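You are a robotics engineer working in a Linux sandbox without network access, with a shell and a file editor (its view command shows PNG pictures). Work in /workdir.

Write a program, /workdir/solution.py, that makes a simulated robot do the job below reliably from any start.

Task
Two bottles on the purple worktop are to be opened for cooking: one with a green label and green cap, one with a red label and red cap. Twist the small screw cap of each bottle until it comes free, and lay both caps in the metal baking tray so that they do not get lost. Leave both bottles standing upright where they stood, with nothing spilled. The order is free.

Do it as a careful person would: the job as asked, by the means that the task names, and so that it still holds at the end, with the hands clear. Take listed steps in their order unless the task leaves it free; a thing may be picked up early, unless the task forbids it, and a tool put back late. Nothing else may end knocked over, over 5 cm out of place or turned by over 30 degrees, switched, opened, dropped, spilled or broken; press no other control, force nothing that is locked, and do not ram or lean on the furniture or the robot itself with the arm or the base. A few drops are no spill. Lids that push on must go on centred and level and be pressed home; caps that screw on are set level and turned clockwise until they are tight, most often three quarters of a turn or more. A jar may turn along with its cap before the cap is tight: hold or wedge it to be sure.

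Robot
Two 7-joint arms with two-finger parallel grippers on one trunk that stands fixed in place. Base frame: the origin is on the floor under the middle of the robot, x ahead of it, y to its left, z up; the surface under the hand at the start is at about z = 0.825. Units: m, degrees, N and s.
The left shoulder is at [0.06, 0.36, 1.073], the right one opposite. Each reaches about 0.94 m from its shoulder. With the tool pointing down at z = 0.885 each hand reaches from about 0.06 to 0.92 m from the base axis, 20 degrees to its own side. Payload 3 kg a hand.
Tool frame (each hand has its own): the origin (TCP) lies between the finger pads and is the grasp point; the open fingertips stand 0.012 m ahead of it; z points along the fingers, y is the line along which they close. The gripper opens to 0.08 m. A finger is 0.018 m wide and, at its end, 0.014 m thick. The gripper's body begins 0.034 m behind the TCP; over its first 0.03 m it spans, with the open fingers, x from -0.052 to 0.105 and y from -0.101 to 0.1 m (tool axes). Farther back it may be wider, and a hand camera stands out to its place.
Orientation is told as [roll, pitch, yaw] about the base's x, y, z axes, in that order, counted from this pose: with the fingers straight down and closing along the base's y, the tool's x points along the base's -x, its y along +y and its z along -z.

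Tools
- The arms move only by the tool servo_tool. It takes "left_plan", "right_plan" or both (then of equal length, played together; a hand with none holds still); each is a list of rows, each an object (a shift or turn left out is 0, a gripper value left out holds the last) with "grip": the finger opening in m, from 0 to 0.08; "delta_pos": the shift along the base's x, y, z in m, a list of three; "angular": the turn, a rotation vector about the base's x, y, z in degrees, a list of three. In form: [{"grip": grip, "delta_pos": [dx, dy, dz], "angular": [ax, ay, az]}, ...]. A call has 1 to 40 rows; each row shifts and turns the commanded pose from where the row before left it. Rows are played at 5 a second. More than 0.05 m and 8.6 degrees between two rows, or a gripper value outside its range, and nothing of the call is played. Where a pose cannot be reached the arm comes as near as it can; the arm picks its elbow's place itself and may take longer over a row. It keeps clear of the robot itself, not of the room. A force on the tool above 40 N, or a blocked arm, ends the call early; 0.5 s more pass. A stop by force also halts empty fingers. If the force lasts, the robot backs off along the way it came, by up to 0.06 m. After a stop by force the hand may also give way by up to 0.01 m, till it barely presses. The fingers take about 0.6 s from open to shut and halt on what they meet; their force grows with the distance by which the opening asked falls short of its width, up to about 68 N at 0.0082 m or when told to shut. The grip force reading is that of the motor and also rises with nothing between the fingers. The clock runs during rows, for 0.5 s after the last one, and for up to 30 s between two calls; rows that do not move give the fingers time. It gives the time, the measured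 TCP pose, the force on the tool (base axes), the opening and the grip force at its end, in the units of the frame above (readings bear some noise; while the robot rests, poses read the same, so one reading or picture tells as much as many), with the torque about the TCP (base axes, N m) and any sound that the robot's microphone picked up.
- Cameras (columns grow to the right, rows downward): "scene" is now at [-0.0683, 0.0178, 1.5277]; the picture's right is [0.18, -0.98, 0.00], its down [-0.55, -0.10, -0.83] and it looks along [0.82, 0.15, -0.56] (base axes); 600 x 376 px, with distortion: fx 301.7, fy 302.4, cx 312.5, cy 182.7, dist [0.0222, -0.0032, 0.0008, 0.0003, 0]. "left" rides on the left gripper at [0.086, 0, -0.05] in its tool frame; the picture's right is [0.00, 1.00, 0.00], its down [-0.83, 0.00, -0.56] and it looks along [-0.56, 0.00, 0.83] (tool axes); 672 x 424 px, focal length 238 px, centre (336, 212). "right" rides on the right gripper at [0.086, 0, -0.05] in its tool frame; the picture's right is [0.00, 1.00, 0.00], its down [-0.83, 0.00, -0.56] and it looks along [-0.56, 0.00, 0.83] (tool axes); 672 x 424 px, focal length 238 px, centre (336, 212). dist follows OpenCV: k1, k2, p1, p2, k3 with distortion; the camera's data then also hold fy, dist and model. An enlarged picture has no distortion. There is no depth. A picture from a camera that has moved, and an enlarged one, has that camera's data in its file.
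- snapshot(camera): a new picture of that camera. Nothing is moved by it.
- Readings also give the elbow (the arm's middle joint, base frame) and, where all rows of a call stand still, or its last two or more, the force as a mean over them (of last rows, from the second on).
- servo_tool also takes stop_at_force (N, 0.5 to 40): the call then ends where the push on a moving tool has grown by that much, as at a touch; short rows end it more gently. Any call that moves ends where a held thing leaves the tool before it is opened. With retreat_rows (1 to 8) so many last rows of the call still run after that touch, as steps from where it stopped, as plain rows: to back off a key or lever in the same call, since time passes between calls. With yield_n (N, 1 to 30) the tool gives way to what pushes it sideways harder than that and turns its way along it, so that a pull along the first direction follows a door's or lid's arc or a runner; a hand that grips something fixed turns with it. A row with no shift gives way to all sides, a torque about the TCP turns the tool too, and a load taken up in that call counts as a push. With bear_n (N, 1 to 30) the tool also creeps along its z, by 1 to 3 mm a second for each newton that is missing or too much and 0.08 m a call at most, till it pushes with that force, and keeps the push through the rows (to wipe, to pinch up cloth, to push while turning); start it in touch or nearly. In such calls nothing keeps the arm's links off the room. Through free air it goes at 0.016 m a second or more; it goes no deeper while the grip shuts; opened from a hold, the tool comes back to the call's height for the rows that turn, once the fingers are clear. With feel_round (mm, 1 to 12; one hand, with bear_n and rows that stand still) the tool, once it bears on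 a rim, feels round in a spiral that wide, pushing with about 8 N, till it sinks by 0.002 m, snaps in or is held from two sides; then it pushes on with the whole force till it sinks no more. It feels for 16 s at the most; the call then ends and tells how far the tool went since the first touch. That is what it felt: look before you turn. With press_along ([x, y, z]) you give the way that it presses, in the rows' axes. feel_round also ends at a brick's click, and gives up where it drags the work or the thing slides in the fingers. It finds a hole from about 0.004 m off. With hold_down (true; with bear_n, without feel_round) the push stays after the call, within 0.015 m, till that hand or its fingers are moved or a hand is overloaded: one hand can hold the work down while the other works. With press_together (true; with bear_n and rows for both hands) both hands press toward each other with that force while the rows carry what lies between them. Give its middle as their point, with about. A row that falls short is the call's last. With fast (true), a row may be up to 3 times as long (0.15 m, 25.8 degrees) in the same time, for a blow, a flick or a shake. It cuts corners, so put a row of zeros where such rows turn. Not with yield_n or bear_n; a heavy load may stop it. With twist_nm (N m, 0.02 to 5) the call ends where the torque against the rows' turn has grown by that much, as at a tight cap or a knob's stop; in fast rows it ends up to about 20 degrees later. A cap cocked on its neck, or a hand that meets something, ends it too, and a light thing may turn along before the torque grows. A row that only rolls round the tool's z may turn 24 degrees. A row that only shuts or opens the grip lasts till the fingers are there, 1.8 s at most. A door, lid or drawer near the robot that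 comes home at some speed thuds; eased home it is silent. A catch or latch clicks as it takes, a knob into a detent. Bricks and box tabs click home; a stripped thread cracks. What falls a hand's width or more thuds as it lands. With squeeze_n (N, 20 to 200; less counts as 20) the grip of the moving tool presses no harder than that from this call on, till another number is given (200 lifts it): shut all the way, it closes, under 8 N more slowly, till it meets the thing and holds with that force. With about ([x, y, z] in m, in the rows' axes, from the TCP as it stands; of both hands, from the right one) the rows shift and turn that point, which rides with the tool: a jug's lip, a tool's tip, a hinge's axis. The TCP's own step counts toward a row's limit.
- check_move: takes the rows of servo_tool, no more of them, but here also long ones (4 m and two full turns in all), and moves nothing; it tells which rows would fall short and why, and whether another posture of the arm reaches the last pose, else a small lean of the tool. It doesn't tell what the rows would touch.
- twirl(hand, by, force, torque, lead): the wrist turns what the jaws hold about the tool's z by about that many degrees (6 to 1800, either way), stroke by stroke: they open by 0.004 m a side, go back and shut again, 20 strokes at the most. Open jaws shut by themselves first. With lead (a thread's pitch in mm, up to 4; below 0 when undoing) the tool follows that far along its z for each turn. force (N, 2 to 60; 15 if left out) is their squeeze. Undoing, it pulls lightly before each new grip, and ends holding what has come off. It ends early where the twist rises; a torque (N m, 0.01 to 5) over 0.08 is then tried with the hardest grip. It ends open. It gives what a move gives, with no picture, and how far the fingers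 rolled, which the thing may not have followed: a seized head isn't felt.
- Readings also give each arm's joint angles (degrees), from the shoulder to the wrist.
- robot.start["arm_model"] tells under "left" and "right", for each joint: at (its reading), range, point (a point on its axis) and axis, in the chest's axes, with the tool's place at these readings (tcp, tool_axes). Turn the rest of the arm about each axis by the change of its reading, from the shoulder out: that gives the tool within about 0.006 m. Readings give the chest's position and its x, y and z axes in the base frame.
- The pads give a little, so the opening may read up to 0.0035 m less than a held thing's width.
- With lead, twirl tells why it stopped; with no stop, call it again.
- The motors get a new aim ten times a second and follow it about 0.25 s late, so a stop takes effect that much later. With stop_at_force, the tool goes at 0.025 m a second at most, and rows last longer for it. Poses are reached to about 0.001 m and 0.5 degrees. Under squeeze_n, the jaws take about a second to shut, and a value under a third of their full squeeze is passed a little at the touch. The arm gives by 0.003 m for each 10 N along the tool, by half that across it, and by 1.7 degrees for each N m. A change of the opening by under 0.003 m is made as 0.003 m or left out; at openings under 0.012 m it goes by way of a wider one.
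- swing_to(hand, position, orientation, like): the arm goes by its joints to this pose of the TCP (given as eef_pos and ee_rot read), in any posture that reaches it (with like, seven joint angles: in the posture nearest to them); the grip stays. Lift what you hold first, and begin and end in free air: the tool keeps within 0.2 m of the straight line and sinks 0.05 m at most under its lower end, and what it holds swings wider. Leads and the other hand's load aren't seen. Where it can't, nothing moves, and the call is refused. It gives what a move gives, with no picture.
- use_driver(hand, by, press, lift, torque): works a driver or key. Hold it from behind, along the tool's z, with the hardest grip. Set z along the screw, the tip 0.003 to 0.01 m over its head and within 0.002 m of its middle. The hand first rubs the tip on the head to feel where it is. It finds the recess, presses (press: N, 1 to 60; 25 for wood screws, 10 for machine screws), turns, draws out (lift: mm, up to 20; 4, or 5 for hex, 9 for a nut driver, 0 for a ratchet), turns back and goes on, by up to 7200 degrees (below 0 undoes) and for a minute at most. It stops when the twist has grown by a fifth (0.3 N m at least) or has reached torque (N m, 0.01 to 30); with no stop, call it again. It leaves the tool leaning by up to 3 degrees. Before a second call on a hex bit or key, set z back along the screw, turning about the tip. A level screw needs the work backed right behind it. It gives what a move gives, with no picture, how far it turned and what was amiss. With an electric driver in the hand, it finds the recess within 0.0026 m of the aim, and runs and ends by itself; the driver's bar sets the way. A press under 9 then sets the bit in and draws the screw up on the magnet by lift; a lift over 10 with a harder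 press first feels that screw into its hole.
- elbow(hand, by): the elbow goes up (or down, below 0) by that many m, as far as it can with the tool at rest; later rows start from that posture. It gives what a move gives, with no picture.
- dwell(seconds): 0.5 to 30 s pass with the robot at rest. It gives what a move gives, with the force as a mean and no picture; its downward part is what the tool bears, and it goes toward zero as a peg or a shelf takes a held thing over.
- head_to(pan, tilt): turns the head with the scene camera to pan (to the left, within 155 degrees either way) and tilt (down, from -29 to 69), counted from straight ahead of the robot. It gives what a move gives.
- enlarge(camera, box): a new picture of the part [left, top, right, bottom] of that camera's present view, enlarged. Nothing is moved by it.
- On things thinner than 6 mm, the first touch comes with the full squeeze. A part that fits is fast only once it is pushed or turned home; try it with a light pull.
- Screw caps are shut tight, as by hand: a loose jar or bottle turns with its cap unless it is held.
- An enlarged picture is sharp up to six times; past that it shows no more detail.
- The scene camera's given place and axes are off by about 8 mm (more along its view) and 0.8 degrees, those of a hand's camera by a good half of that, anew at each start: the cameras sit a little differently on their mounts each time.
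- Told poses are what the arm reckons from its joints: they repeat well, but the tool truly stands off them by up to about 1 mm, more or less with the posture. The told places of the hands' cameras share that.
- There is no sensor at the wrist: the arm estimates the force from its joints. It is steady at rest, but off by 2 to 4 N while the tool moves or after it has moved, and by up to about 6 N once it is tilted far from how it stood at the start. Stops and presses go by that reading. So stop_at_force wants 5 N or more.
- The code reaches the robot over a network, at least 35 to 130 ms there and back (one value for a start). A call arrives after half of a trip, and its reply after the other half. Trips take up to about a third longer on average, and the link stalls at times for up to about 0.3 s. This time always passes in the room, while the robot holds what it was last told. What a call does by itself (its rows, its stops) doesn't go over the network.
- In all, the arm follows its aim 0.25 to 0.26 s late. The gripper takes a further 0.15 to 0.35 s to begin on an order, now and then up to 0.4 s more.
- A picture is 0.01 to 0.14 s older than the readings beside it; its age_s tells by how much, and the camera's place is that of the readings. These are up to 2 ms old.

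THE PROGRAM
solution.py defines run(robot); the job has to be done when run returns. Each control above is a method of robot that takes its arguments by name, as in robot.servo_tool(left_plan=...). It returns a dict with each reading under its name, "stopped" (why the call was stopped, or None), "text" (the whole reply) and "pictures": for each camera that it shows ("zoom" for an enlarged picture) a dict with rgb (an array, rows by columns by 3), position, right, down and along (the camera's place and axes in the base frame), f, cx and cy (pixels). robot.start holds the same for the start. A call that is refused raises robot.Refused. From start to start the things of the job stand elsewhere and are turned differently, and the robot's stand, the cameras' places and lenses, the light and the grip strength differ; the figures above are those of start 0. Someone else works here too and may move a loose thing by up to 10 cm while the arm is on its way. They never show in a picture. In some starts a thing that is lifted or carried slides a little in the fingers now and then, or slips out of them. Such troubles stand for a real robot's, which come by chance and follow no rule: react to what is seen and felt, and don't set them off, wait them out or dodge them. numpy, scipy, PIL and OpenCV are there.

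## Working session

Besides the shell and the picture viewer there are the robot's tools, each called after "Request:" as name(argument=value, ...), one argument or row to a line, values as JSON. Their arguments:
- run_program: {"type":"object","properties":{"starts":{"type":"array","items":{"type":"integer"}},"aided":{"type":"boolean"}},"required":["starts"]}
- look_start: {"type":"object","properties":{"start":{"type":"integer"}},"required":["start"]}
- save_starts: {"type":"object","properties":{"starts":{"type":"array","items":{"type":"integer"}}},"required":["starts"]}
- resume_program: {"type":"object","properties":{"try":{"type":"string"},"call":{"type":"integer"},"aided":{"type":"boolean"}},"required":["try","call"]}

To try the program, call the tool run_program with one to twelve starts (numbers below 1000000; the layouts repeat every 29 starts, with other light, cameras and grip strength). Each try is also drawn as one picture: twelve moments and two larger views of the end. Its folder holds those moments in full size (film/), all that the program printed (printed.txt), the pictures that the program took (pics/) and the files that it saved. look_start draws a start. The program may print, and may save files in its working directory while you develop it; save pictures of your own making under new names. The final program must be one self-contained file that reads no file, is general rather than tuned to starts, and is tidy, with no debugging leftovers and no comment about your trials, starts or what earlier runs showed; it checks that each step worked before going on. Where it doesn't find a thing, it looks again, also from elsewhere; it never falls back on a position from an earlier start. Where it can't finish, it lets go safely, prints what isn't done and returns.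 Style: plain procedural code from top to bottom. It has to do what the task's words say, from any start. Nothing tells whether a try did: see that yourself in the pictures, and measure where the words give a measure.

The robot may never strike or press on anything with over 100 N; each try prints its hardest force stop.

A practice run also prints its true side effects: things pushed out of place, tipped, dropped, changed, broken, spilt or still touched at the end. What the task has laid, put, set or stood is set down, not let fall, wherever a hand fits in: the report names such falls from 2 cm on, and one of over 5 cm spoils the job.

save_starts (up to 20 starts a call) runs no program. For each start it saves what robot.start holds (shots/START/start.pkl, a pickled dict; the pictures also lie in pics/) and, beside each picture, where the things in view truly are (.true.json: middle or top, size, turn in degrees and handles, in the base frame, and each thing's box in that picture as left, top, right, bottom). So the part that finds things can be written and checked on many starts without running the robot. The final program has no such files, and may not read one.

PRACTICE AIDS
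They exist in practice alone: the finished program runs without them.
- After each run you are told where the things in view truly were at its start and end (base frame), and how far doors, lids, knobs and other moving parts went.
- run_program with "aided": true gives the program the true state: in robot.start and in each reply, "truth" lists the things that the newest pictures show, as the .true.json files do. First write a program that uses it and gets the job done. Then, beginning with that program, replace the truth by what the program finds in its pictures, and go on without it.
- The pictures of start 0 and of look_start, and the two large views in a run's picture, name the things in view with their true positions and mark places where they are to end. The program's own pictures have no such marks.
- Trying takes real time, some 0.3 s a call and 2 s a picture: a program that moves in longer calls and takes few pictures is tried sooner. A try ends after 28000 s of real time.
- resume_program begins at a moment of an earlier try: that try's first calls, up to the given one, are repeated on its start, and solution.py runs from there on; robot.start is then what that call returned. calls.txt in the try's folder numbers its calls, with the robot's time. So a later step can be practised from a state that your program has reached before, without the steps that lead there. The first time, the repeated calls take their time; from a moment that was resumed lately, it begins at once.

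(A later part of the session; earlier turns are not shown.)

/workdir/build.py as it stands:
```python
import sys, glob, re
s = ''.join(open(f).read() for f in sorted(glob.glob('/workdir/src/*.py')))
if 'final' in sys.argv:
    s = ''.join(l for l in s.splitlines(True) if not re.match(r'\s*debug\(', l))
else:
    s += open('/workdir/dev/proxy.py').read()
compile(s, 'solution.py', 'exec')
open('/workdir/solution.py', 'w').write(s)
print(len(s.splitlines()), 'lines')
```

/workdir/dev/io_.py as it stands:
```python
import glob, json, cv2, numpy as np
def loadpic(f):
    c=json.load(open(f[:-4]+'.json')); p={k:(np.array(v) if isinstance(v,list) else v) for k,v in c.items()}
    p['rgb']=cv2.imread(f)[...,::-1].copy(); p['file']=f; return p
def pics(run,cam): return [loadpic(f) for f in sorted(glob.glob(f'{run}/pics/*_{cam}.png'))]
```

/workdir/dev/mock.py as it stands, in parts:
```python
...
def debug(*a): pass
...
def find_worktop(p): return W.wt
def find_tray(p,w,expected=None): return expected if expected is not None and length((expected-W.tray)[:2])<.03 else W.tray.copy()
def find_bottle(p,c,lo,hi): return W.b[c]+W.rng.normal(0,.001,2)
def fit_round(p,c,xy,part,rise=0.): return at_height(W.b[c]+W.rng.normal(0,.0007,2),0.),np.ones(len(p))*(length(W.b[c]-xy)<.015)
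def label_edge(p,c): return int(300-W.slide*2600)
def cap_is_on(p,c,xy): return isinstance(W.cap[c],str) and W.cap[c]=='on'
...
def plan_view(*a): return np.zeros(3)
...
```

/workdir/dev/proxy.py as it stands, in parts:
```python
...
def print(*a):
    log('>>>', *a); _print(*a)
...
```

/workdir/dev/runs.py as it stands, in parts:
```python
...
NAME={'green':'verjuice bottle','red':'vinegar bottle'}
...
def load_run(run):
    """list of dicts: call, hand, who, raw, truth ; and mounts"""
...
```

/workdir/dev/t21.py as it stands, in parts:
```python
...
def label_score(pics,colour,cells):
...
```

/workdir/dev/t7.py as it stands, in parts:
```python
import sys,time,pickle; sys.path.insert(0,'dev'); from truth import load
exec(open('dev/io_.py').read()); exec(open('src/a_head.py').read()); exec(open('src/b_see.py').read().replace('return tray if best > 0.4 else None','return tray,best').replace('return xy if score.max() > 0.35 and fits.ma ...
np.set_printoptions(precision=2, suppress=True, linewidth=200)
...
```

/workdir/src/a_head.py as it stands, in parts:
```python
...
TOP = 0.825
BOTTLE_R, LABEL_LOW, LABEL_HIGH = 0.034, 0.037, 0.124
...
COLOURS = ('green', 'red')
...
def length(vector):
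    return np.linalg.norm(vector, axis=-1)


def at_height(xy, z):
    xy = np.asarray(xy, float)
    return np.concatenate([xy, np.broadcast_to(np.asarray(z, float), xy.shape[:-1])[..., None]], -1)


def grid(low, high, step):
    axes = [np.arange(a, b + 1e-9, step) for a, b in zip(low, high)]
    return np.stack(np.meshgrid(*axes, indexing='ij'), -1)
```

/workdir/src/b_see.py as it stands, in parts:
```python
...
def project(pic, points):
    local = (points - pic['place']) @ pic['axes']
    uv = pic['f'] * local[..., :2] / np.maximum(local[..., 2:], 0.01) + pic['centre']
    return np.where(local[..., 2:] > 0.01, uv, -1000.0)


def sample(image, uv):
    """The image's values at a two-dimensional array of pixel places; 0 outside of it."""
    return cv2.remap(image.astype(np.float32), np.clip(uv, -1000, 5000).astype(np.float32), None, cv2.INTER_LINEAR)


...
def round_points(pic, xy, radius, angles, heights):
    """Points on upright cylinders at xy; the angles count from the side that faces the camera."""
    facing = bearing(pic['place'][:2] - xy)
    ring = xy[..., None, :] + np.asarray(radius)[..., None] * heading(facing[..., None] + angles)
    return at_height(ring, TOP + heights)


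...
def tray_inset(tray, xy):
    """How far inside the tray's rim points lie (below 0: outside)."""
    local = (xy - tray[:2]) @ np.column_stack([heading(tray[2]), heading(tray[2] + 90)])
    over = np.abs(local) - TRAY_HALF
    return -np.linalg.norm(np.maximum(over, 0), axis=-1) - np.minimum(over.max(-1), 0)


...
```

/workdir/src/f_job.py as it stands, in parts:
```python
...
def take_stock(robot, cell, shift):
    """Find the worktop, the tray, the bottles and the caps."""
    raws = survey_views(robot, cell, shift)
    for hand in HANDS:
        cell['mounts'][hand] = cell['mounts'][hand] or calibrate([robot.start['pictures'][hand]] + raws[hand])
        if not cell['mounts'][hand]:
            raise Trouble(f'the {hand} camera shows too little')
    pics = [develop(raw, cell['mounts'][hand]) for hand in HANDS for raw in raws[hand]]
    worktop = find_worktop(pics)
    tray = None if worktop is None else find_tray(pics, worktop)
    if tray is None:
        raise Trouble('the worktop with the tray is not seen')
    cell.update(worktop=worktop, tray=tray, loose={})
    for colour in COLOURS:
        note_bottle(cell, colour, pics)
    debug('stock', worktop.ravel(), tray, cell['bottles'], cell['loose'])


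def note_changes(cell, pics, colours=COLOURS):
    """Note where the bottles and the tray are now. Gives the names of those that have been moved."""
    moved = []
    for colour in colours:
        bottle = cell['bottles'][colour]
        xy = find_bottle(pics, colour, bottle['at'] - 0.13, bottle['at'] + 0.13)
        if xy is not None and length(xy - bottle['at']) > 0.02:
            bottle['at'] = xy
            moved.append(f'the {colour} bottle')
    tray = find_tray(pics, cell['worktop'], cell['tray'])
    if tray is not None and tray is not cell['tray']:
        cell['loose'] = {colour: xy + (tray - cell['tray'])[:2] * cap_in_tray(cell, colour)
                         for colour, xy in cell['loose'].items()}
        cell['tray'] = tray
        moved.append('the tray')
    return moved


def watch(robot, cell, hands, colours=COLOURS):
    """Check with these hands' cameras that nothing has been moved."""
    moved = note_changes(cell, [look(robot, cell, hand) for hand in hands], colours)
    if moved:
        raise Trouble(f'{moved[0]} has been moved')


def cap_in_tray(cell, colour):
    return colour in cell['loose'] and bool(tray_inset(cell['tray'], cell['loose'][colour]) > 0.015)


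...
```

```bash
cd /workdir && python3 - <<'EOF'
import re
p='src/b_see.py'; s=open(p).read()
old=s[s.index('def find_bottle('):s.index('def label_edge(')]
new='''def label_score(pics, colour, places):
    """How much the pictures look like a bottle with this label at each of these places."""
    angles, heights = np.meshgrid([-55, -28, 0, 28, 55], np.linspace(LABEL_LOW + 0.008, LABEL_HIGH - 0.008, 5))
    around = np.array([(BOTTLE_R + 0.012, a, h) for a in (-85, 85) for h in (0.05, 0.08, 0.11)]
                      + [(BOTTLE_R, a, h) for a in (-30, 0, 30) for h in (LABEL_LOW - 0.014, LABEL_HIGH + 0.014)])
    score = np.zeros(len(places))
    for pic in pics:
        inside = sample(pic[colour], project(pic, round_points(pic, places, BOTTLE_R, angles.ravel(), heights.ravel())))
        outside = sample(pic[colour], project(pic, round_points(pic, places, *around.T)))
        score += np.maximum(inside.mean(1) - 1.5 * outside.mean(1), 0)
    return score


def find_bottle(pics, colour, low, high):
    """Where the bottle with this label stands between two corners; None if it isn't seen."""
    places = grid(low, high, 0.006).reshape(-1, 2)
    score = label_score(pics, colour, places)
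    place, fits = fit_round(pics, colour, places[score.argmax()], 'label')
    debug('find_bottle', colour, place * 1000, round(score.max(), 2), fits.max().round(2))
    return place[:2] if score.max() > 0.35 and fits.max() > 0.55 and abs(place[2]) < 0.006 else None


def bottle_has_left(pics, colour, xy):
    """Whether a bottle's label shows far better at some place nearby than where it should be."""
    shifts = grid((-0.132, -0.132), (0.132, 0.132), 0.006).reshape(-1, 2)
    score = label_score(pics, colour, xy + shifts)
    debug('bottle_has_left', colour, round(score.max(), 2), round(score[length(shifts) < 0.013].max(), 2))
    return score.max() > 0.35 and score[length(shifts) < 0.013].max() < 0.5 * score.max()


'''
s=s.replace(old,new)
old=s[s.index('def find_tray('):]
new='''def find_tray(pics, low, high):
    """The tray's (x, y, degrees) between two corners: a grey rectangle with purple around it; or None."""
    cells = grid(low, high, 0.006)
    grey, purple = (plan_view(pics, mask, cells, TOP + 0.015).astype(np.float32) for mask in ('grey', 'purple'))
    patch, turns = grid((-0.27, -0.27), (0.27, 0.27), 0.006), np.arange(0, 180, 3)
    scores = []
    for turn in turns:
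        inset = tray_inset(np.array([0, 0, turn]), patch)
        floor, rim, beyond = (band.astype(np.float32) / band.sum() for band in
                              (inset > 0, (inset > 0) & (inset < 0.04), (inset < 0) & (inset > -0.04)))
        scores.append(cv2.filter2D(grey - purple, -1, floor + rim - beyond, borderType=cv2.BORDER_CONSTANT) / 3)
    turn, row, column = np.unravel_index(np.argmax(scores), np.shape(scores))
    return at_height(cells[row, column], turns[turn]) if np.max(scores) > 0.4 else None


def tray_has_left(pics, tray):
    """Whether bare worktop shows where the tray should be."""
    cells = tray[:2] + grid((-0.23, -0.23), (0.23, 0.23), 0.006)
    debug('tray_has_left', plan_view(pics, 'purple', cells, TOP + 0.015)[tray_inset(tray, cells) > 0.012].mean().round(3))
    return plan_view(pics, 'purple', cells, TOP + 0.015)[tray_inset(tray, cells) > 0.012].mean() > 0.02
'''
s=s.replace(old,new); open(p,'w').write(s)
p='src/f_job.py'; s=open(p).read()
old=s[s.index('    for colour in colours:\n        bottle = cell'):s.index('def watch(')]
new='''    for colour in colours:
        bottle = cell['bottles'][colour]
        if bottle_has_left(pics, colour, bottle['at']):
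            xy = find_bottle(pics, colour, bottle['at'] - 0.13, bottle['at'] + 0.13)
            if xy is not None:
                bottle['at'] = xy
                moved.append(f'the {colour} bottle')
    if tray_has_left(pics, cell['tray']):
        tray = find_tray(pics, cell['tray'][:2] - 0.3, cell['tray'][:2] + 0.3)
        if tray is not None:
            cell['loose'] = {colour: xy + (tray - cell['tray'])[:2] * cap_in_tray(cell, colour)
                             for colour, xy in cell['loose'].items()}
            cell['tray'] = tray
        moved.append('the tray')
    return moved


'''
s=s.replace(old,new).replace("find_tray(pics, worktop)","find_tray(pics, *worktop)"); open(p,'w').write(s)
EOF
python3 build.py; grep -n "find_tray\|find_bottle\|note_changes" dev/mock.py; for s in 7 1 5; do echo == $s; grep -n "label_edge\|STOP\|>>>\|carry>let_go\|# sight\|# cap " runs/008_start$s/log.txt | cut -c1-150 | awk '{printf "%s | ", $0} NR%1==0{print ""}' | head -90 | sed 's/   # //' | cut -c1-110 | paste -sd' ' | fold -w 220 | head -30; done
```

```text
1204 lines
89:def find_tray(p,w,expected=None): return expected if expected is not None and length((expected-W.tray)[:2])<.03 else W.tray.copy()
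90:def find_bottle(p,c,lo,hi): return W.b[c]+W.rng.normal(0,.001,2)
== 7
51:sight [ 939.66  -171.165   -1.167] [0.821] [-0.113 -0.961] |  54:sight [ 939.644 -171.282   -0.952] [0.786] [-0.016 -0.117] |  57:sight [ 940.019 -171.283   -1.106] [0.696] [ 0.375 -0.001] |  61:label_edge 403 |  64:l
abel_edge 364 |  65:49 t=65.4 work>carry>haul>set_down servo R [0.9373, -0.1743, 0.9737] [-0.8, -78.4, 30.9] F [-1.0, -2.9, -2. 67:label_edge 365 |  68:51 t=67.5 work>carry>let_go>grip servo R [0.9373, -0.1743, 0.9739] [
-0.7, -78.3, 30.8] F [-2.0, -1.4, -0.1] 69:52 t=69.6 work>carry>let_go servo R [0.9142, -0.1849, 0.9557] [0.5, -77.8, 29.7] F [-0.4, -0.1, 0.3] M [-0. 71:sight [ 940.074 -172.755   -0.947] [0.607] [ 0.056 -1.472] |  75:l
abel_edge 402 |  80:label_edge 402 |  89:label_edge 402 |  97:label_edge 404 |  105:label_edge 404 |  117:label_edge 404 |  121:sight [ 654.277 -283.525   -1.199] [0.607] [-0.723  1.475] |  162:sight [ 652.989 -284.495  
  0.152] [0.982] [-2.011  0.505] |  165:sight [ 653.137 -284.338    0.191] [0.964] [0.147 0.156] |  168:sight [ 653.159 -284.556    0.165] [0.839] [ 0.023 -0.218] |  175:cap [ 654.605 -282.911   -2.409] [0.982 1.   ] [1.
446 1.645] |  180:110 t=171.2 work>twist_off twirl R [0.653, -0.2836, 1.0812] [-0.2, 0.1, -162.9] F [-0.7, -0.7, -0.6] M [0. 201:119 t=190.6 work>lay_cap>touch_down servo R [0.7453, -0.5103, 0.8418] [0.0, 0.0, 167.5] F [
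-0.2, 0.1, 1.3] 215:sight [ 652.121 -283.946    0.182] [0.804] [-1.038  0.611] |  256:sight [ 652.993 -283.135   -1.166] [0.804] [-2.007  1.865] |  259:sight [ 653.12  -283.407   -1.224] [0.714] [ 0.127 -0.273] |  262:si
ght [ 653.313 -283.349   -1.097] [0.5] [0.193 0.058] |  266:label_edge 405 |  269:label_edge 379 |  270:161 t=245.5 work>carry>haul>set_down servo R [0.6494, -0.2854, 0.9687] [-0.2, -78.2, 37.6] F [-1.2, -0.5,  272:label
_edge 380 |  273:163 t=247.2 work>carry>let_go>grip servo R [0.6494, -0.2854, 0.9687] [-0.3, -78.2, 37.6] F [-0.6, -0.3, -0 274:164 t=249.1 work>carry>let_go servo R [0.6303, -0.3013, 0.9557] [0.9, -77.8, 36.0] F [-1.1, 
0.1, 0.5] M [- 276:sight [ 651.541 -283.753   -1.009] [0.536] [-1.772 -0.404] |  280:label_edge 406 |  284:label_edge 407 |  291:label_edge 406 |  298:label_edge 406 |  305:label_edge 406 |  314:label_edge 406 |  318:sig
ht [ 940.832 -173.387   -0.87 ] [0.571] [ 0.814 -2.104] |  359:sight [629.053  45.19    0.213] [0.893] [-0.295 -0.873] |  362:sight [629.331  45.032   0.262] [0.911] [ 0.279 -0.158] |  365:sight [629.104  44.767   0.213]
 [0.929] [-0.227 -0.265] |  372:cap [629.501  46.61   -2.082] [1. 1.] [0.396 1.844] |  377:222 t=337.0 work>twist_off twirl R [0.6299, 0.0459, 1.0797] [0.0, 0.3, -114.6] F [-0.1, 0.6, -0.2] M [-0.1 397:231 t=358.7 work>l
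ay_cap>touch_down servo R [0.7452, -0.409, 0.8417] [-0.1, 0.0, 155.9] F [-1.3, -0.5, 1.0 411:sight [628.74   45.387   0.303] [0.929] [-0.364  0.621] |  422:>>> Both bottles are open and their caps lie in the tray. | 
== 1
51:sight [826.666 279.406   1.124] [0.982] [0.819 0.79 ] |  54:sight [826.647 279.396   1.155] [0.982] [-0.019 -0.01 ] |  57:sight [826.605 279.265   1.105] [0.946] [-0.042 -0.131] |  61:label_edge 401 |  66:label_edge 4
02 |  75:label_edge 402 |  83:label_edge 401 |  91:label_edge 401 |  100:label_edge 402 |  108:label_edge 400 |  120:label_edge 399 |  125:cap [ 734.996 -131.159   -0.861] [0.964 1.   ] [-0.004 -1.159] |  130:75 t=116.5 
work>twist_off twirl R [0.7344, -0.1313, 1.079] [0.0, 0.2, -141.2] F [-0.3, 1.2, -1.1] M [-0.23 151:84 t=136.5 work>lay_cap>touch_down servo R [0.72, -0.3398, 0.8405] [0.1, 0.0, -178.1] F [-0.1, 0.7, 3.0] M 162:label_edg
e 398 |  166:label_edge 400 |  173:label_edge 399 |  180:label_edge 401 |  187:label_edge 401 |  194:label_edge 401 |  201:label_edge 401 |  210:label_edge 401 |  214:sight [826.193 278.717   1.012] [0.887] [-0.412 -0.54
8] |  255:sight [546.622 102.126   0.983] [0.875] [0.248 0.63 ] |  258:sight [546.634 102.072   1.22 ] [0.857] [ 0.012 -0.054] |  261:sight [546.71  101.876   1.098] [0.839] [ 0.076 -0.196] |  268:cap [546.235 101.927  -
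0.982] [0.982 1.   ] [-0.475  0.051] |  273:152 t=246.1 work>twist_off twirl R [0.5458, 0.1018, 1.0794] [0.2, 0.0, -106.5] F [-0.1, 0.9, -1.2] M [-0.0 293:161 t=268.8 work>lay_cap>touch_down servo R [0.645, -0.4157, 0.84
07] [0.0, -0.1, 174.5] F [-0.4, 1.4, 0.9] 307:sight [546.196 102.529   1.118] [0.821] [-0.514  0.653] |  318:>>> Both bottles are open and their caps lie in the tray. | 
== 5
51:sight [777.817 244.113   0.808] [0.875] [-3.776  1.974] |  54:sight [777.975 244.189   0.736] [0.964] [0.159 0.076] |  57:sight [778.13  244.141   0.747] [0.839] [ 0.155 -0.048] |  61:label_edge 387 |  64:label_edge 3
53 |  65:49 t=64.8 work>carry>haul>set_down servo L [0.7762, 0.247, 0.9725] [-0.8, -78.4, -62.5] F [1.9, 1.7, -2.6]  67:label_edge 353 |  68:51 t=66.6 work>carry>let_go>grip servo L [0.7763, 0.2472, 0.9725] [0.4, -77.9, 
-63.7] F [1.3, 0.6, -1.6] M  69:52 t=68.8 work>carry>let_go servo L [0.7651, 0.2698, 0.9562] [1.6, -77.5, -64.8] F [2.1, 0.7, 0.5] M [0.28, 71:sight [778.185 244.298   0.719] [0.821] [0.055 0.156] |  75:label_edge 386 | 
 78:label_edge 352 |  79:59 t=77.5 work>carry>haul>set_down servo L [0.7775, 0.2486, 0.9716] [1.5, -77.6, -64.7] F [2.3, 1.3, -1.5]  81:label_edge 352 |  82:61 t=79.3 work>carry>let_go>grip servo L [0.7766, 0.2488, 0.971
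5] [1.5, -77.6, -64.8] F [2.5, 0.9, -0.7] M  83:62 t=81.4 work>carry>let_go servo L [0.7644, 0.2702, 0.9552] [0.3, -78.1, -63.6] F [2.1, -0.2, 0.8] M [0.26 85:sight [779.473 245.402   0.645] [0.893] [1.288 1.104] |  89:l
abel_edge 386 |  94:label_edge 388 |  103:label_edge 387 |  111:label_edge 386 |  119:label_edge 387 |  131:label_edge 384 |  136:cap [605.058  27.237  -0.79 ] [1. 1.] [ 0.058 -2.763] |  141:89 t=135.4 work>twist_off twi
rl R [0.6059, 0.0281, 1.0798] [0.1, 0.0, -114.7] F [1.1, 0.8, -0.4] M [-0.06, 162:98 t=157.6 work>lay_cap>touch_down servo R [0.7702, -0.3146, 0.841] [0.3, 0.1, 144.0] F [-0.3, 1.2, 2.5] M 174:label_edge 384 |  178:label
_edge 383 |  185:label_edge 387 |  192:label_edge 387 |  199:label_edge 383 |  205:120 t=196.7 work>carry>haul>set_down servo L [0.7747, 0.2493, 0.9627] [-1.1, -78.3, -62.2] F [1.6, 1.3, -2 208:label_edge 383 |  213:sigh
t [774.293 249.267   0.472] [0.833] [-3.836  5.125] |  254:sight [732.181  -1.257   0.728] [1.] [-2.322  3.567] |  257:sight [732.34   -1.22    0.767] [0.964] [0.159 0.037] |  260:sight [732.419  -1.301   0.572] [0.893] 
[ 0.079 -0.081] |  264:label_edge 391 |  269:label_edge 391 |  281:label_edge 391 |  286:cap [666.635 -31.439  -1.177] [0.982 1.   ] [ 1.635 -1.439] |  291:167 t=268.6 work>twist_off twirl R [0.6682, -0.0307, 1.0802] [0.
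1, 0.2, -121.3] F [-0.1, 1.1, -0.9] M [-0. 312:176 t=291.4 work>lay_cap>touch_down servo R [0.7951, -0.4148, 0.8417] [0.0, 0.0, 135.9] F [1.8, 0.4, 2.8]  324:label_edge 392 |  328:label_edge 392 |  337:label_edge 392 |  
341:sight [732.786  -0.434   0.717] [0.843] [0.367 0.867] |  352:>>> Both bottles are open and their caps lie in the tray. | 
```

```bash
cd /workdir && sed -n 58,78p runs/008_start7/log.txt | cut -c1-330; echo; sed -n 58,92p runs/008_start5/log.txt | cut -c1-300; echo; sed -n 199,216p runs/008_start5/log.txt | cut -c1-330
```

```text
44 t=58.3 work>take_bottle>close_in servo R [0.9366, -0.1735, 0.9562] [-0.7, -78.1, 30.8] F [-2.2, -0.3, 0.2] M [-0.39, -0.22, 0.09] w 0.0802 0.1 q [6, 61, 11, 55, 122, 19, -138]
45 t=60.1 work>take_bottle>close_in>grip servo R [0.9364, -0.1732, 0.9564] [-1.0, -78.1, 31.1] F [-1.2, 0.9, 0.3] M [-0.45, -0.32, 0.07] w 0.0638 52.6 q [6, 61, 11, 55, 123, 19, -138]
46 pic right work>carry>haul
   # label_edge 403
47 t=62.8 work>carry>haul servo R [0.9368, -0.1742, 0.9738] [-1.8, -78.3, 31.9] F [0.9, -2.0, 4.3] M [-0.51, -0.13, 0.34] w 0.0635 52.5 q [6, 60, 11, 56, 121, 18, -136]
48 pic right work>carry>haul
   # label_edge 364
49 t=65.4 work>carry>haul>set_down servo R [0.9373, -0.1743, 0.9737] [-0.8, -78.4, 30.9] F [-1.0, -2.9, -2.1] M [-0.39, -0.56, 0.25] w 0.0635 52.4 q [6, 60, 11, 55, 122, 18, -136] STOP: stopped in row 10 (right hand): the force on the tool changed by as much as was asked; the commanded pose now lies on the row's line, as far alo
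50 pic right work>carry>haul
   # label_edge 365
51 t=67.5 work>carry>let_go>grip servo R [0.9373, -0.1743, 0.9739] [-0.7, -78.3, 30.8] F [-2.0, -1.4, -0.1] M [-0.23, -0.17, 0.28] w 0.0794 0.0 q [6, 60, 11, 55, 121, 18, -136]
52 t=69.6 work>carry>let_go servo R [0.9142, -0.1849, 0.9557] [0.5, -77.8, 29.7] F [-0.4, -0.1, 0.3] M [-0.26, -0.14, 0.27] w 0.0794 0.0 q [4, 55, 12, 66, 129, 22, -145]
53 pic right work>carry>close_in>sight
   # sight [ 940.074 -172.755   -0.947] [0.607] [ 0.056 -1.472]
54 t=71.3 work>carry>close_in servo R [0.9359, -0.1743, 0.9556] [0.4, -77.8, 29.8] F [-1.7, -2.1, 0.4] M [-0.26, -0.22, 0.32] w 0.0794 0.1 q [6, 61, 11, 55, 122, 19, -137]
55 t=72.9 work>carry>close_in>grip servo R [0.9361, -0.1745, 0.9559] [0.2, -77.7, 30.0] F [-1.3, -4.0, 1.1] M [-0.49, -0.25, 0.32] w 0.0635 52.9 q [6, 61, 11, 55, 122, 19, -137]
56 pic right work>carry>haul
   # label_edge 402
57 t=74.5 work>carry>haul servo R [0.936, -0.174, 0.9686] [0.9, -77.7, 29.3] F [-1.1, -1.1, -8.6] M [-0.28, -0.22, 0.14] w 0.0635 52.6 q [7, 60, 11, 56, 121, 18, -135]
      TRUTH vinegar bottle [0.94, -0.172, 0.962] yaw 19.0 tilt 0
      TRUTH lid [0.94, -0.172, 1.081] yaw 19.0 tilt 0

44 t=58.2 work>take_bottle>close_in servo L [0.7758, 0.2478, 0.9559] [-0.7, -77.9, -62.5] F [1.7, 2.5, -1.8] M [-0.17, 0.15, -0.29] w 0.08 0.2 q [-14, 36, 13, 100, 94, 59, -136]
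45 t=60.0 work>take_bottle>close_in>grip servo L [0.7756, 0.2477, 0.956] [-0.9, -78.0, -62.2] F [0.5, 2.0, -0.1] M [-0.15, 0.0, -0.32] w 0.063 52.6 q [-14, 36, 13, 100, 94, 60, -136]
46 pic left work>carry>haul
   # label_edge 387
47 t=62.5 work>carry>haul servo L [0.7762, 0.2469, 0.9726] [-0.7, -78.2, -62.6] F [-0.5, 1.8, 3.6] M [-0.33, 0.18, -0.29] w 0.0628 52.5 q [-14, 35, 13, 101, 94, 60, -135]
48 pic left work>carry>haul
   # label_edge 353
49 t=64.8 work>carry>haul>set_down servo L [0.7762, 0.247, 0.9725] [-0.8, -78.4, -62.5] F [1.9, 1.7, -2.6] M [-0.2, -0.05, -0.25] w 0.0627 52.4 q [-14, 35, 13, 101, 94, 60, -135] STOP: stopped in row 8 (left hand): the force on the tool changed by as much as was asked; the commanded pose now lies on
50 pic left work>carry>haul
   # label_edge 353
51 t=66.6 work>carry>let_go>grip servo L [0.7763, 0.2472, 0.9725] [0.4, -77.9, -63.7] F [1.3, 0.6, -1.6] M [-0.11, 0.01, -0.15] w 0.0798 0.1 q [-14, 35, 13, 101, 93, 59, -135]
52 t=68.8 work>carry>let_go servo L [0.7651, 0.2698, 0.9562] [1.6, -77.5, -64.8] F [2.1, 0.7, 0.5] M [0.28, 0.16, -0.25] w 0.0798 0.1 q [-15, 35, 12, 103, 93, 61, -137]
53 pic left work>carry>close_in>sight
   # sight [778.185 244.298   0.719] [0.821] [0.055 0.156]
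54 t=70.7 work>carry>close_in servo L [0.7768, 0.2485, 0.9557] [1.5, -77.5, -64.7] F [1.1, 2.0, -0.3] M [0.1, 0.16, -0.22] w 0.0798 0.2 q [-14, 36, 13, 100, 93, 59, -136]
55 t=72.5 work>carry>close_in>grip servo L [0.7763, 0.2482, 0.9559] [1.5, -77.6, -64.8] F [1.7, 0.8, -0.4] M [0.13, 0.1, -0.16] w 0.0626 52.8 q [-14, 36, 13, 100, 94, 59, -136]
56 pic left work>carry>haul
   # label_edge 386
57 t=75.0 work>carry>haul servo L [0.7773, 0.2485, 0.9716] [1.8, -77.6, -65.0] F [4.6, 1.5, 0.8] M [0.01, -0.25, -0.34] w 0.0625 52.8 q [-14, 35, 13, 100, 93, 59, -135]
58 pic left work>carry>haul
   # label_edge 352
59 t=77.5 work>carry>haul>set_down servo L [0.7775, 0.2486, 0.9716] [1.5, -77.6, -64.7] F [2.3, 1.3, -1.5] M [0.17, -0.08, -0.34] w 0.0625 53.1 q [-14, 35, 13, 100, 93, 59, -135] STOP: stopped in row 8 (left hand): the force on the tool changed by as much as was asked; the commanded pose now lies on
60 pic left work>carry>haul
   # label_edge 352
61 t=79.3 work>carry>let_go>grip servo L [0.7766, 0.2488, 0.9715] [1.5, -77.6, -64.8] F [2.5, 0.9, -0.7] M [0.01, 0.0, -0.38] w 0.08 0.1 q [-14, 35, 13, 101, 93, 59, -135]
62 t=81.4 work>carry>let_go servo L [0.7644, 0.2702, 0.9552] [0.3, -78.1, -63.6] F [2.1, -0.2, 0.8] M [0.26, 0.02, -0.12] w 0.08 0.0 q [-16, 35, 12, 103, 93, 62, -137]
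63 pic left work>carry>close_in>sight
   # sight [779.473 245.402   0.645] [0.893] [1.288 1.104]
64 t=83.2 work>carry>close_in servo L [0.7765, 0.2485, 0.9553] [0.2, -78.1, -63.5] F [0.9, 0.8, 0.3] M [0.19, 0.29, -0.11] w 0.08 0.1 q [-14, 37, 13, 100, 94, 60, -136]
65 t=85.4 work>carry>close_in>grip servo L [0.7769, 0.2493, 0.9554] [-0.8, -78.1, -62.4] F [0.1, 0.8, -0.8] M [0.06, 0.14, -0.32] w 0.0624 52.5 q [-14, 37, 13, 100, 94, 60, -136]
66 pic left work>carry>haul
   # label_edge 386
67 t=87.2 work>carry>haul servo L [0.7768, 0.249, 0.9696] [-1.2, -77.9, -62.1] F [2.0, 0.2, -9.5] M [0.1, 0.1, -0.36] w 0.0624 53.3 q [-14, 35, 13, 101, 93, 59, -135]
      TRUTH verjuice bottle [0.78, 0.242, 0.963] yaw -78.0 tilt 0
      TRUTH lid [0.78, 0.242, 1.082] yaw -78.0 tilt 0

   # label_edge 383
118 pic right work>carry>haul>watch
   # find_bottle red [735.501  -3.948  -0.014] 0.95 0.8
   # find_tray 0.91 0.0
119 t=193.7 work>carry>haul servo L [0.775, 0.2483, 0.9711] [-0.7, -78.1, -62.5] F [0.4, -0.1, -6.7] M [0.44, 0.18, -0.02] w 0.0625 53.1 q [-13, 35, 12, 101, 94, 60, -135]
      TRUTH verjuice bottle [0.778, 0.242, 0.958] yaw -78.0 tilt 2
120 t=196.7 work>carry>haul>set_down servo L [0.7747, 0.2493, 0.9627] [-1.1, -78.3, -62.2] F [1.6, 1.3, -2.4] M [0.46, 0.07, -0.18] w 0.0625 53.1 q [-13, 36, 12, 101, 94, 60, -136] STOP: stopped in row 11 (left hand): the force on the tool changed by as much as was asked; the commanded pose now lies on the row's line, as far alo
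      TRUTH verjuice bottle [0.778, 0.243, 0.95] yaw -78.0 tilt 2
121 pic left work>carry>haul
   # label_edge 383
122 t=198.9 work>let_go>grip servo L [0.7747, 0.2494, 0.9627] [-1.2, -78.3, -62.1] F [1.2, 1.4, 0.5] M [0.32, 0.12, -0.28] w 0.08 0.1 q [-13, 36, 12, 101, 94, 60, -136]
123 t=200.7 work>let_go servo L [0.7652, 0.2689, 0.9563] [0.0, -77.9, -63.3] F [2.2, -0.4, 0.2] M [0.16, 0.14, -0.26] w 0.08 0.1 q [-14, 35, 11, 103, 93, 62, -137]
      TRUTH verjuice bottle [0.775, 0.246, 0.949] yaw -78.0 tilt 0
124 pic left work>sight
   # sight [774.293 249.267   0.472] [0.833] [-3.836  5.125]
125 t=203.8 work>withdraw servo L [0.7648, 0.2694, 1.1998] [0.0, -77.9, -63.3] F [1.7, -0.3, -1.7] M [0.11, 0.17, -0.19] w 0.08 0.0 q [-14, 15, 11, 99, 85, 63, -111]
126 t=205.8 work>withdraw servo L [0.7154, 0.2759, 1.2399] [0.0, -77.9, -63.2] F [1.1, 0.9, -0.5] M [0.09, 0.18, -0.19] w 0.08 0.1 q [-16, 5, 10, 107, 85, 66, -109]
127 t=208.6 work>withdraw>to_lookout>swing swing L [0.4403, 0.4001, 1.2793] [0.0, -18.2, -28.1] F [-0.7, -1.6, -1.5] M [0.08, -0.13, 0.05] w 0.08 0.0 q [0, -40, -8, 129, 5, 76, -35]
```

```bash
cd /workdir && grep -h "STOP" runs/008_*/log.txt | sed -E 's/^[0-9]+ t=[0-9.]+ ([^ ]+) .*STOP:(.*)/\1 \2/' | sed -E 's/[0-9.]+/N/g' | cut -c1-220 | sort | uniq -c | sort -rn | head -20; grep -h ">>>" runs/008_*/log.txt | sort | uniq -c
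```

```text
     21 work>twist_off  it has come off its thread and is still held fingers rolled: -N strokes: N
     21 work>lay_cap>touch_down  stopped in row N (right hand): the force on the tool changed by as much as was asked; the commanded pose now lies on the row's line, as far along as the tool got
     12 work>carry>haul>set_down  stopped in row N (left hand): the force on the tool changed by as much as was asked; the commanded pose now lies on the row's line, as far along as the tool got
      6 withdraw>set_down  stopped in row N (right hand): the force on the tool changed by as much as was asked; the commanded pose now lies on the row's line, as far along as the tool got
      2 work>carry>haul>set_down  stopped in row N (right hand): the force on the tool changed by as much as was asked; the commanded pose now lies on the row's line, as far along as the tool got
     10 >>> Both bottles are open and their caps lie in the tray.
     14 >>> Looking again, as the green bottle has been moved.
      1 >>> Looking again, as the red bottle has been moved.
     11 >>> Looking again, as the tray has been moved.
      1 >>> Not done: the green bottle is not in its place; the green bottle is not open; the green cap is not in the tray; the red bottle is not in its place; the red bottle is not open; the red cap is not in the tray.
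      1 >>> Not done: the green bottle is not open; the green cap is not in the tray.
```

```bash
cd /workdir && cat dev/mock.py
```

```text
import os,sys,glob,copy,traceback; sys.path.insert(0,'/workdir/dev'); from truth import load
for f in sorted(glob.glob('/workdir/src/*.py')): exec(compile(open(f).read(),f,'exec'))
np.set_printoptions(precision=3, suppress=True, linewidth=200)
def debug(*a): pass
def show(p): return ''
G={'debug':debug}
for f in 'a_head b_see'.split(): exec(open(f'/workdir/src/{f}.py').read(),G)
real_wt,real_dev=G['find_worktop'],G['develop']
class Mock:
    class Refused(Exception): pass
    def __init__(s,st,seed,trouble):
        s.start,d=load(st); s.rng=np.random.default_rng(seed); s.trouble=trouble
        M={'offset':np.zeros(6),'cast':np.ones(3)}
        wt=real_wt([real_dev(s.start['pictures'][c],M) for c in ('left','right','scene')])
        fx=round(wt[0,0]/0.05)*0.05; yl=round(wt[1,1]/0.05)*0.05
        s.wt=np.array([[fx,yl-1.23],[fx+0.45,yl]]); s.tray=np.array([*d['baking tray']['centre'][:2],d['baking tray']['yaw']])
        s.b={c:np.array(d[n]['centre'][:2]) for c,n in zip(COLOURS,('verjuice bottle','vinegar bottle'))}; s.home=copy.deepcopy(s.b)
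        s.cap={c:'on' for c in COLOURS}; s.arm={h:arm_model(s.start,h) for h in HANDS}
        s.q={h:np.array(s.start[h+'_joint angles'],float) for h in HANDS}
        s.p={h:np.array(s.start[h+'_eef_pos'],float) for h in HANDS}; s.R={h:Rotation.identity() for h in HANDS}
        s.w={h:.08 for h in HANDS}; s.hold={h:None for h in HANDS}; s.slide=0; s.n=0; s.ev=[]; s.worst=0
    def pose(s,h): return np.concatenate([s.p[h],s.R[h].as_euler('xyz',degrees=True)])
    def reply(s,stopped=None):
        r={'stopped':stopped}; s.n+=1
        for h in HANDS:
            r.update({h+'_eef_pos':s.p[h].tolist(),h+'_ee_rot':s.pose(h)[3:].tolist(),h+'_grip_width':s.w[h],h+'_joint angles':s.q[h].tolist()})
        return r
    def mover(s):
        for _ in range(50):
            w=('green','red','tray')[s.rng.integers(3)]; d=s.rng.uniform(.04,.1)*heading(s.rng.uniform(0,360))
            if any(v==('b',w) for v in s.hold.values()): continue
            b=copy.deepcopy(s.b); t=s.tray.copy()
            if w=='tray': t[:2]+=d
            else: b[w]+=d
            if length(b['green']-b['red'])>.09 and all(-tray_inset(t,x)>.05 and np.all(x>s.wt[0]+.04) and np.all(x<s.wt[1]-.04) for x in b.values()):
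                if w=='tray':
                    for c in COLOURS:
                        if not isinstance(s.cap[c],str) and tray_inset(s.tray,s.cap[c])>0: s.cap[c]=s.cap[c]+d
                elif length(s.b[w]-s.home[w])<.012: s.home[w]=b[w].copy()
                s.b,s.tray=b,t; s.ev.append(f'move {w}@{s.n}'); return
    def servo_tool(s,left_plan=None,right_plan=None,stop_at_force=None,squeeze_n=None):
        h='left' if left_plan else 'right'; rows=left_plan or right_plan; assert 1<=len(rows)<=40
        if s.rng.random()<s.trouble*0.01 and s.p[h][2]>1.0: s.mover()
        for r in rows:
            d=np.array(r.get('delta_pos',[0,0,0.])); a=np.array(r.get('angular',[0,0,0.])); assert length(d)<=.05 and length(a)<=8.6,(d,a)
            s.p[h]=s.p[h]+d; s.R[h]=Rotation.from_rotvec(a,degrees=True)*s.R[h]
            q,miss=inverse(s.arm[h],s.q[h][None],s.pose(h)[None],4); s.q[h]=q[0]
            if miss[0]>.004 and miss[0]>s.worst: s.worst=miss[0]; s.where=(h,s.pose(h),q[0],[f.name for f in traceback.extract_stack()[-5:-1]])
            held=s.hold[h]
            if held and held[0]=='b':
                s.b[held[1]]=stop_of(s.pose(h))[:2]
                if s.p[h][2]>HOLD_Z+.005 and s.rng.random()<s.trouble*.01:
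                    s.slide+=s.rng.uniform(.003,.02); s.ev.append(f'slide@{s.n}')
                    if stop_at_force and s.slide>.014: return s.reply('force')
            if held and held[0]=='c' and s.cap[held[1]]=='held' and length(d)>0:
                if s.rng.random()<s.trouble*.006:
                    for _ in range(99):
                        xy=s.p[h][:2]+s.rng.normal(0,.07,2)
                        if np.all(xy>s.wt[0]+.02) and np.all(xy<s.wt[1]) and min(length(xy-x) for x in s.b.values())>.052 and abs(tray_inset(s.tray,xy)-.012)>.022: break
                    s.cap[held[1]]=xy; s.hold[h]=None; s.w[h]=0.; s.ev.append(f'slip {xy}@{s.n}'); return s.reply('left the tool')
                if stop_at_force and s.p[h][2]<TOP+.017: return s.reply('force')
            if 'grip' in r:
                if r['grip']>0:
                    if held and held[0]=='c' and s.cap[held[1]]=='held':
                        assert s.p[h][2]<TOP+.03,'cap let fall'; s.cap[held[1]]=s.p[h][:2].copy()
                    if held and held[0]=='b': assert s.p[h][2]<HOLD_Z+.002,'bottle let fall'; s.slide=0
                    s.hold[h]=None; s.w[h]=r['grip']
                elif not held:
                    s.w[h]=0.
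                    for c in COLOURS:
                        if s.pose(h)[4]<-45 and length(stop_of(s.pose(h))[:2]-s.b[c])<.008: s.hold[h]=('b',c); s.w[h]=.063
                        if s.pose(h)[4]>-45 and isinstance(s.cap[c],str) and s.cap[c]=='on' and length(s.p[h]-at_height(s.b[c],TOP+.247))<.008: s.hold[h]=('c',c); s.w[h]=.0327
                        if not isinstance(s.cap[c],str) and length(s.p[h]-at_height(s.cap[c],TOP+.017))<.008: s.hold[h]=('c',c); s.w[h]=.0327; s.cap[c]='held'
        return s.reply()
    def swing_to(s,hand,position,orientation,like):
        assert s.p[hand][2]>1.2,'low swing'
        if s.rng.random()<s.trouble*.03: s.ev.append('refuse'); raise s.Refused('no way')
        s.p[hand]=np.array(position); s.R[hand]=Rotation.from_euler('xyz',orientation,degrees=True)
        s.q[hand]=inverse(s.arm[hand],np.array([like]),s.pose(hand)[None],8)[0][0]; return s.reply()
    def twirl(s,hand,by,force,lead):
        assert s.hold['left']==('b',s.hold[hand][1])
        to=-195+s.rng.uniform(-10,10); s.R[hand]=Rotation.from_euler('z',s.q[hand][6]-to,degrees=True)*s.R[hand]; s.q[hand][6]=to; s.p[hand][2]+=.007
        if s.rng.random()<s.trouble*.1: s.hold[hand]=None; s.w[hand]=.042; s.ev.append('stuck'); return s.reply()
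        s.cap[s.hold[hand][1]]='held'; return s.reply('it has come off')
    def snapshot(s,camera): return {'pictures':{camera:{}}}
def calibrate(r): return {'a':1}
def develop(r,m): return {}
def find_worktop(p): return W.wt
def find_tray(p,w,expected=None): return expected if expected is not None and length((expected-W.tray)[:2])<.03 else W.tray.copy()
def find_bottle(p,c,lo,hi): return W.b[c]+W.rng.normal(0,.001,2)
def fit_round(p,c,xy,part,rise=0.): return at_height(W.b[c]+W.rng.normal(0,.0007,2),0.),np.ones(len(p))*(length(W.b[c]-xy)<.015)
def label_edge(p,c): return int(300-W.slide*2600)
def cap_is_on(p,c,xy): return isinstance(W.cap[c],str) and W.cap[c]=='on'
def find_cap(p,c,lo,hi): return None if isinstance(W.cap[c],str) or np.any(W.cap[c]<lo) or np.any(W.cap[c]>hi) else W.cap[c]+W.rng.normal(0,.001,2)
def plan_view(*a): return np.zeros(3)
if __name__=='__main__':
    import io,contextlib
    seed,trouble=int(sys.argv[1]),float(sys.argv[2])
    for st in (map(int,sys.argv[3:]) if sys.argv[3:] else range(29)):
        W=Mock(st,seed*100+st,trouble); out=io.StringIO()
        try:
            with contextlib.redirect_stdout(out): run(W)
        except Exception: traceback.print_exc(limit=-4)
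        ok=all(length(W.b[c]-W.home[c])<.02 and not isinstance(W.cap[c],str) and tray_inset(W.tray,W.cap[c])>0 for c in COLOURS)
        print(st,'OK' if ok else 'FAIL',W.n,W.ev,len(out.getvalue().splitlines()),out.getvalue().replace('\n',' ').replace('Looking again, as','>') if not ok or os.environ.get('V') else '',f'SHORT {W.worst:.3f} {W.where}' if W.worst else '',flush=True)
```

```bash
cd /workdir && python3 - <<'EOF'
p='dev/mock.py'; s=open(p).read()
old=s[s.index('def find_tray(p,w'):s.index('def find_bottle(p,c')]
s=s.replace(old,"def find_tray(p,lo,hi): return W.tray.copy()\ndef tray_has_left(p,t): return length((t-W.tray)[:2])>.03\ndef bottle_has_left(p,c,xy): return length(xy-W.b[c])>.025\n")
open(p,'w').write(s)
EOF
export OMP_NUM_THREADS=1; timeout 250 python3 dev/mock.py 1 1 0 1 2 3 | cut -c1-300
cat > dev/t23.py <<'EOF'
exec(open('dev/runs.py').read())
R=load_run('runs/008_start28'); P=[o['pic'] for o in R[:10]]; wt=find_worktop(P); t=find_tray(P,*wt); print(t,R[0]['truth']['baking tray'])
for o in R:
    if o['who'].endswith('watch') and o['call']<125:
        p=[o['pic']]; t0=time.time(); a=tray_has_left(p,t); t1=t+[.04,.05,0]; b=tray_has_left(p,t1)
        print(o['call'],o['hand'],a,b,find_tray(p,t1[:2]-.3,t1[:2]+.3) if b else '',[(bottle_has_left(p,c,o['truth'][NAME[c]][:2]),bottle_has_left(p,c,o['truth'][NAME[c]][:2]+[.04,.03])) for c in COLOURS],round(time.time()-t0,2))
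EOF
python3 dev/t23.py | sed 's/np.//g' | cut -c1-200
```

```text
0 OK 116 ['slide@24'] 1  
1 OK 110 ['slide@49'] 1  
2 OK 144 ['slide@25'] 1  
3 OK 151 ['slip [ 0.698 -0.544]@93', 'slide@126', 'slide@127'] 3  
[ 0.76 -0.53 45.  ] [ 0.76 -0.53  0.84 45.    0.  ]
21 left False True [ 0.69 -0.59 54.  ] [(False_, True_), (False_, True_)] 0.13
22 right False True [ 0.77 -0.53 45.  ] [(False_, True_), (False_, False_)] 0.13
25 left False False  [(False_, False_), (False_, False_)] 0.03
26 right False True [ 0.77 -0.53 45.  ] [(False_, True_), (False_, False_)] 0.14
28 left False False  [(False_, False_), (False_, False_)] 0.03
29 right False True [ 0.77 -0.53 45.  ] [(False_, True_), (False_, False_)] 0.13
31 left False False  [(False_, True_), (False_, False_)] 0.03
32 right False True [ 0.77 -0.53 45.  ] [(False_, True_), (False_, False_)] 0.13
34 left False True None [(False_, True_), (False_, True_)] 0.14
35 right False True [ 0.77 -0.53 45.  ] [(False_, True_), (False_, False_)] 0.13
37 left False True None [(False_, True_), (False_, True_)] 0.14
38 right False True [ 0.77 -0.53 45.  ] [(False_, True_), (False_, False_)] 0.13
49 right False True [ 0.77 -0.53 45.  ] [(False_, True_), (False_, False_)] 0.13
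80 right False True [ 0.77 -0.53 45.  ] [(False_, True_), (False_, True_)] 0.13
90 left False True [ 0.69 -0.6  60.  ] [(False_, True_), (False_, True_)] 0.14
91 right False True [ 0.77 -0.53 45.  ] [(False_, True_), (False_, False_)] 0.14
94 right False False  [(False_, False_), (False_, False_)] 0.03
95 left False True [ 0.69 -0.59 54.  ] [(False_, True_), (False_, True_)] 0.13
97 right False False  [(False_, False_), (False_, False_)] 0.03
98 left False True [ 0.69 -0.59 54.  ] [(False_, True_), (False_, True_)] 0.13
100 right False False  [(False_, False_), (False_, False_)] 0.03
101 left False True [ 0.69 -0.59 57.  ] [(False_, True_), (False_, True_)] 0.13
103 right False False  [(False_, False_), (False_, False_)] 0.03
104 left False True [ 0.63 -0.6  90.  ] [(False_, True_), (False_, True_)] 0.13
106 right False False  [(False_, True_), (False_, False_)] 0.03
107 left False True [ 0.63 -0.6  90.  ] [(False_, True_), (False_, True_)] 0.14
118 left False True [ 0.63 -0.6  90.  ] [(False_, True_), (False_, True_)] 0.13
```

```bash
cd /workdir && sed -i "s/tray = find_tray(pics, cell\['tray'\]\[:2\] - 0.3, cell\['tray'\]\[:2\] + 0.3)/tray = find_tray(pics, *cell['worktop'])/; s/        if tray is not None:\$/        if tray is not None and length((tray - cell['tray'])[:2]) < 0.15:/" src/f_job.py && grep -n "find_tray" -A1 src/f_job.py && python3 build.py
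```

```text
58:    tray = None if worktop is None else find_tray(pics, *worktop)
59-    if tray is None:
--
78:        tray = find_tray(pics, *cell['worktop'])
79-        if tray is not None and length((tray - cell['tray'])[:2]) < 0.15:
1204 lines
```

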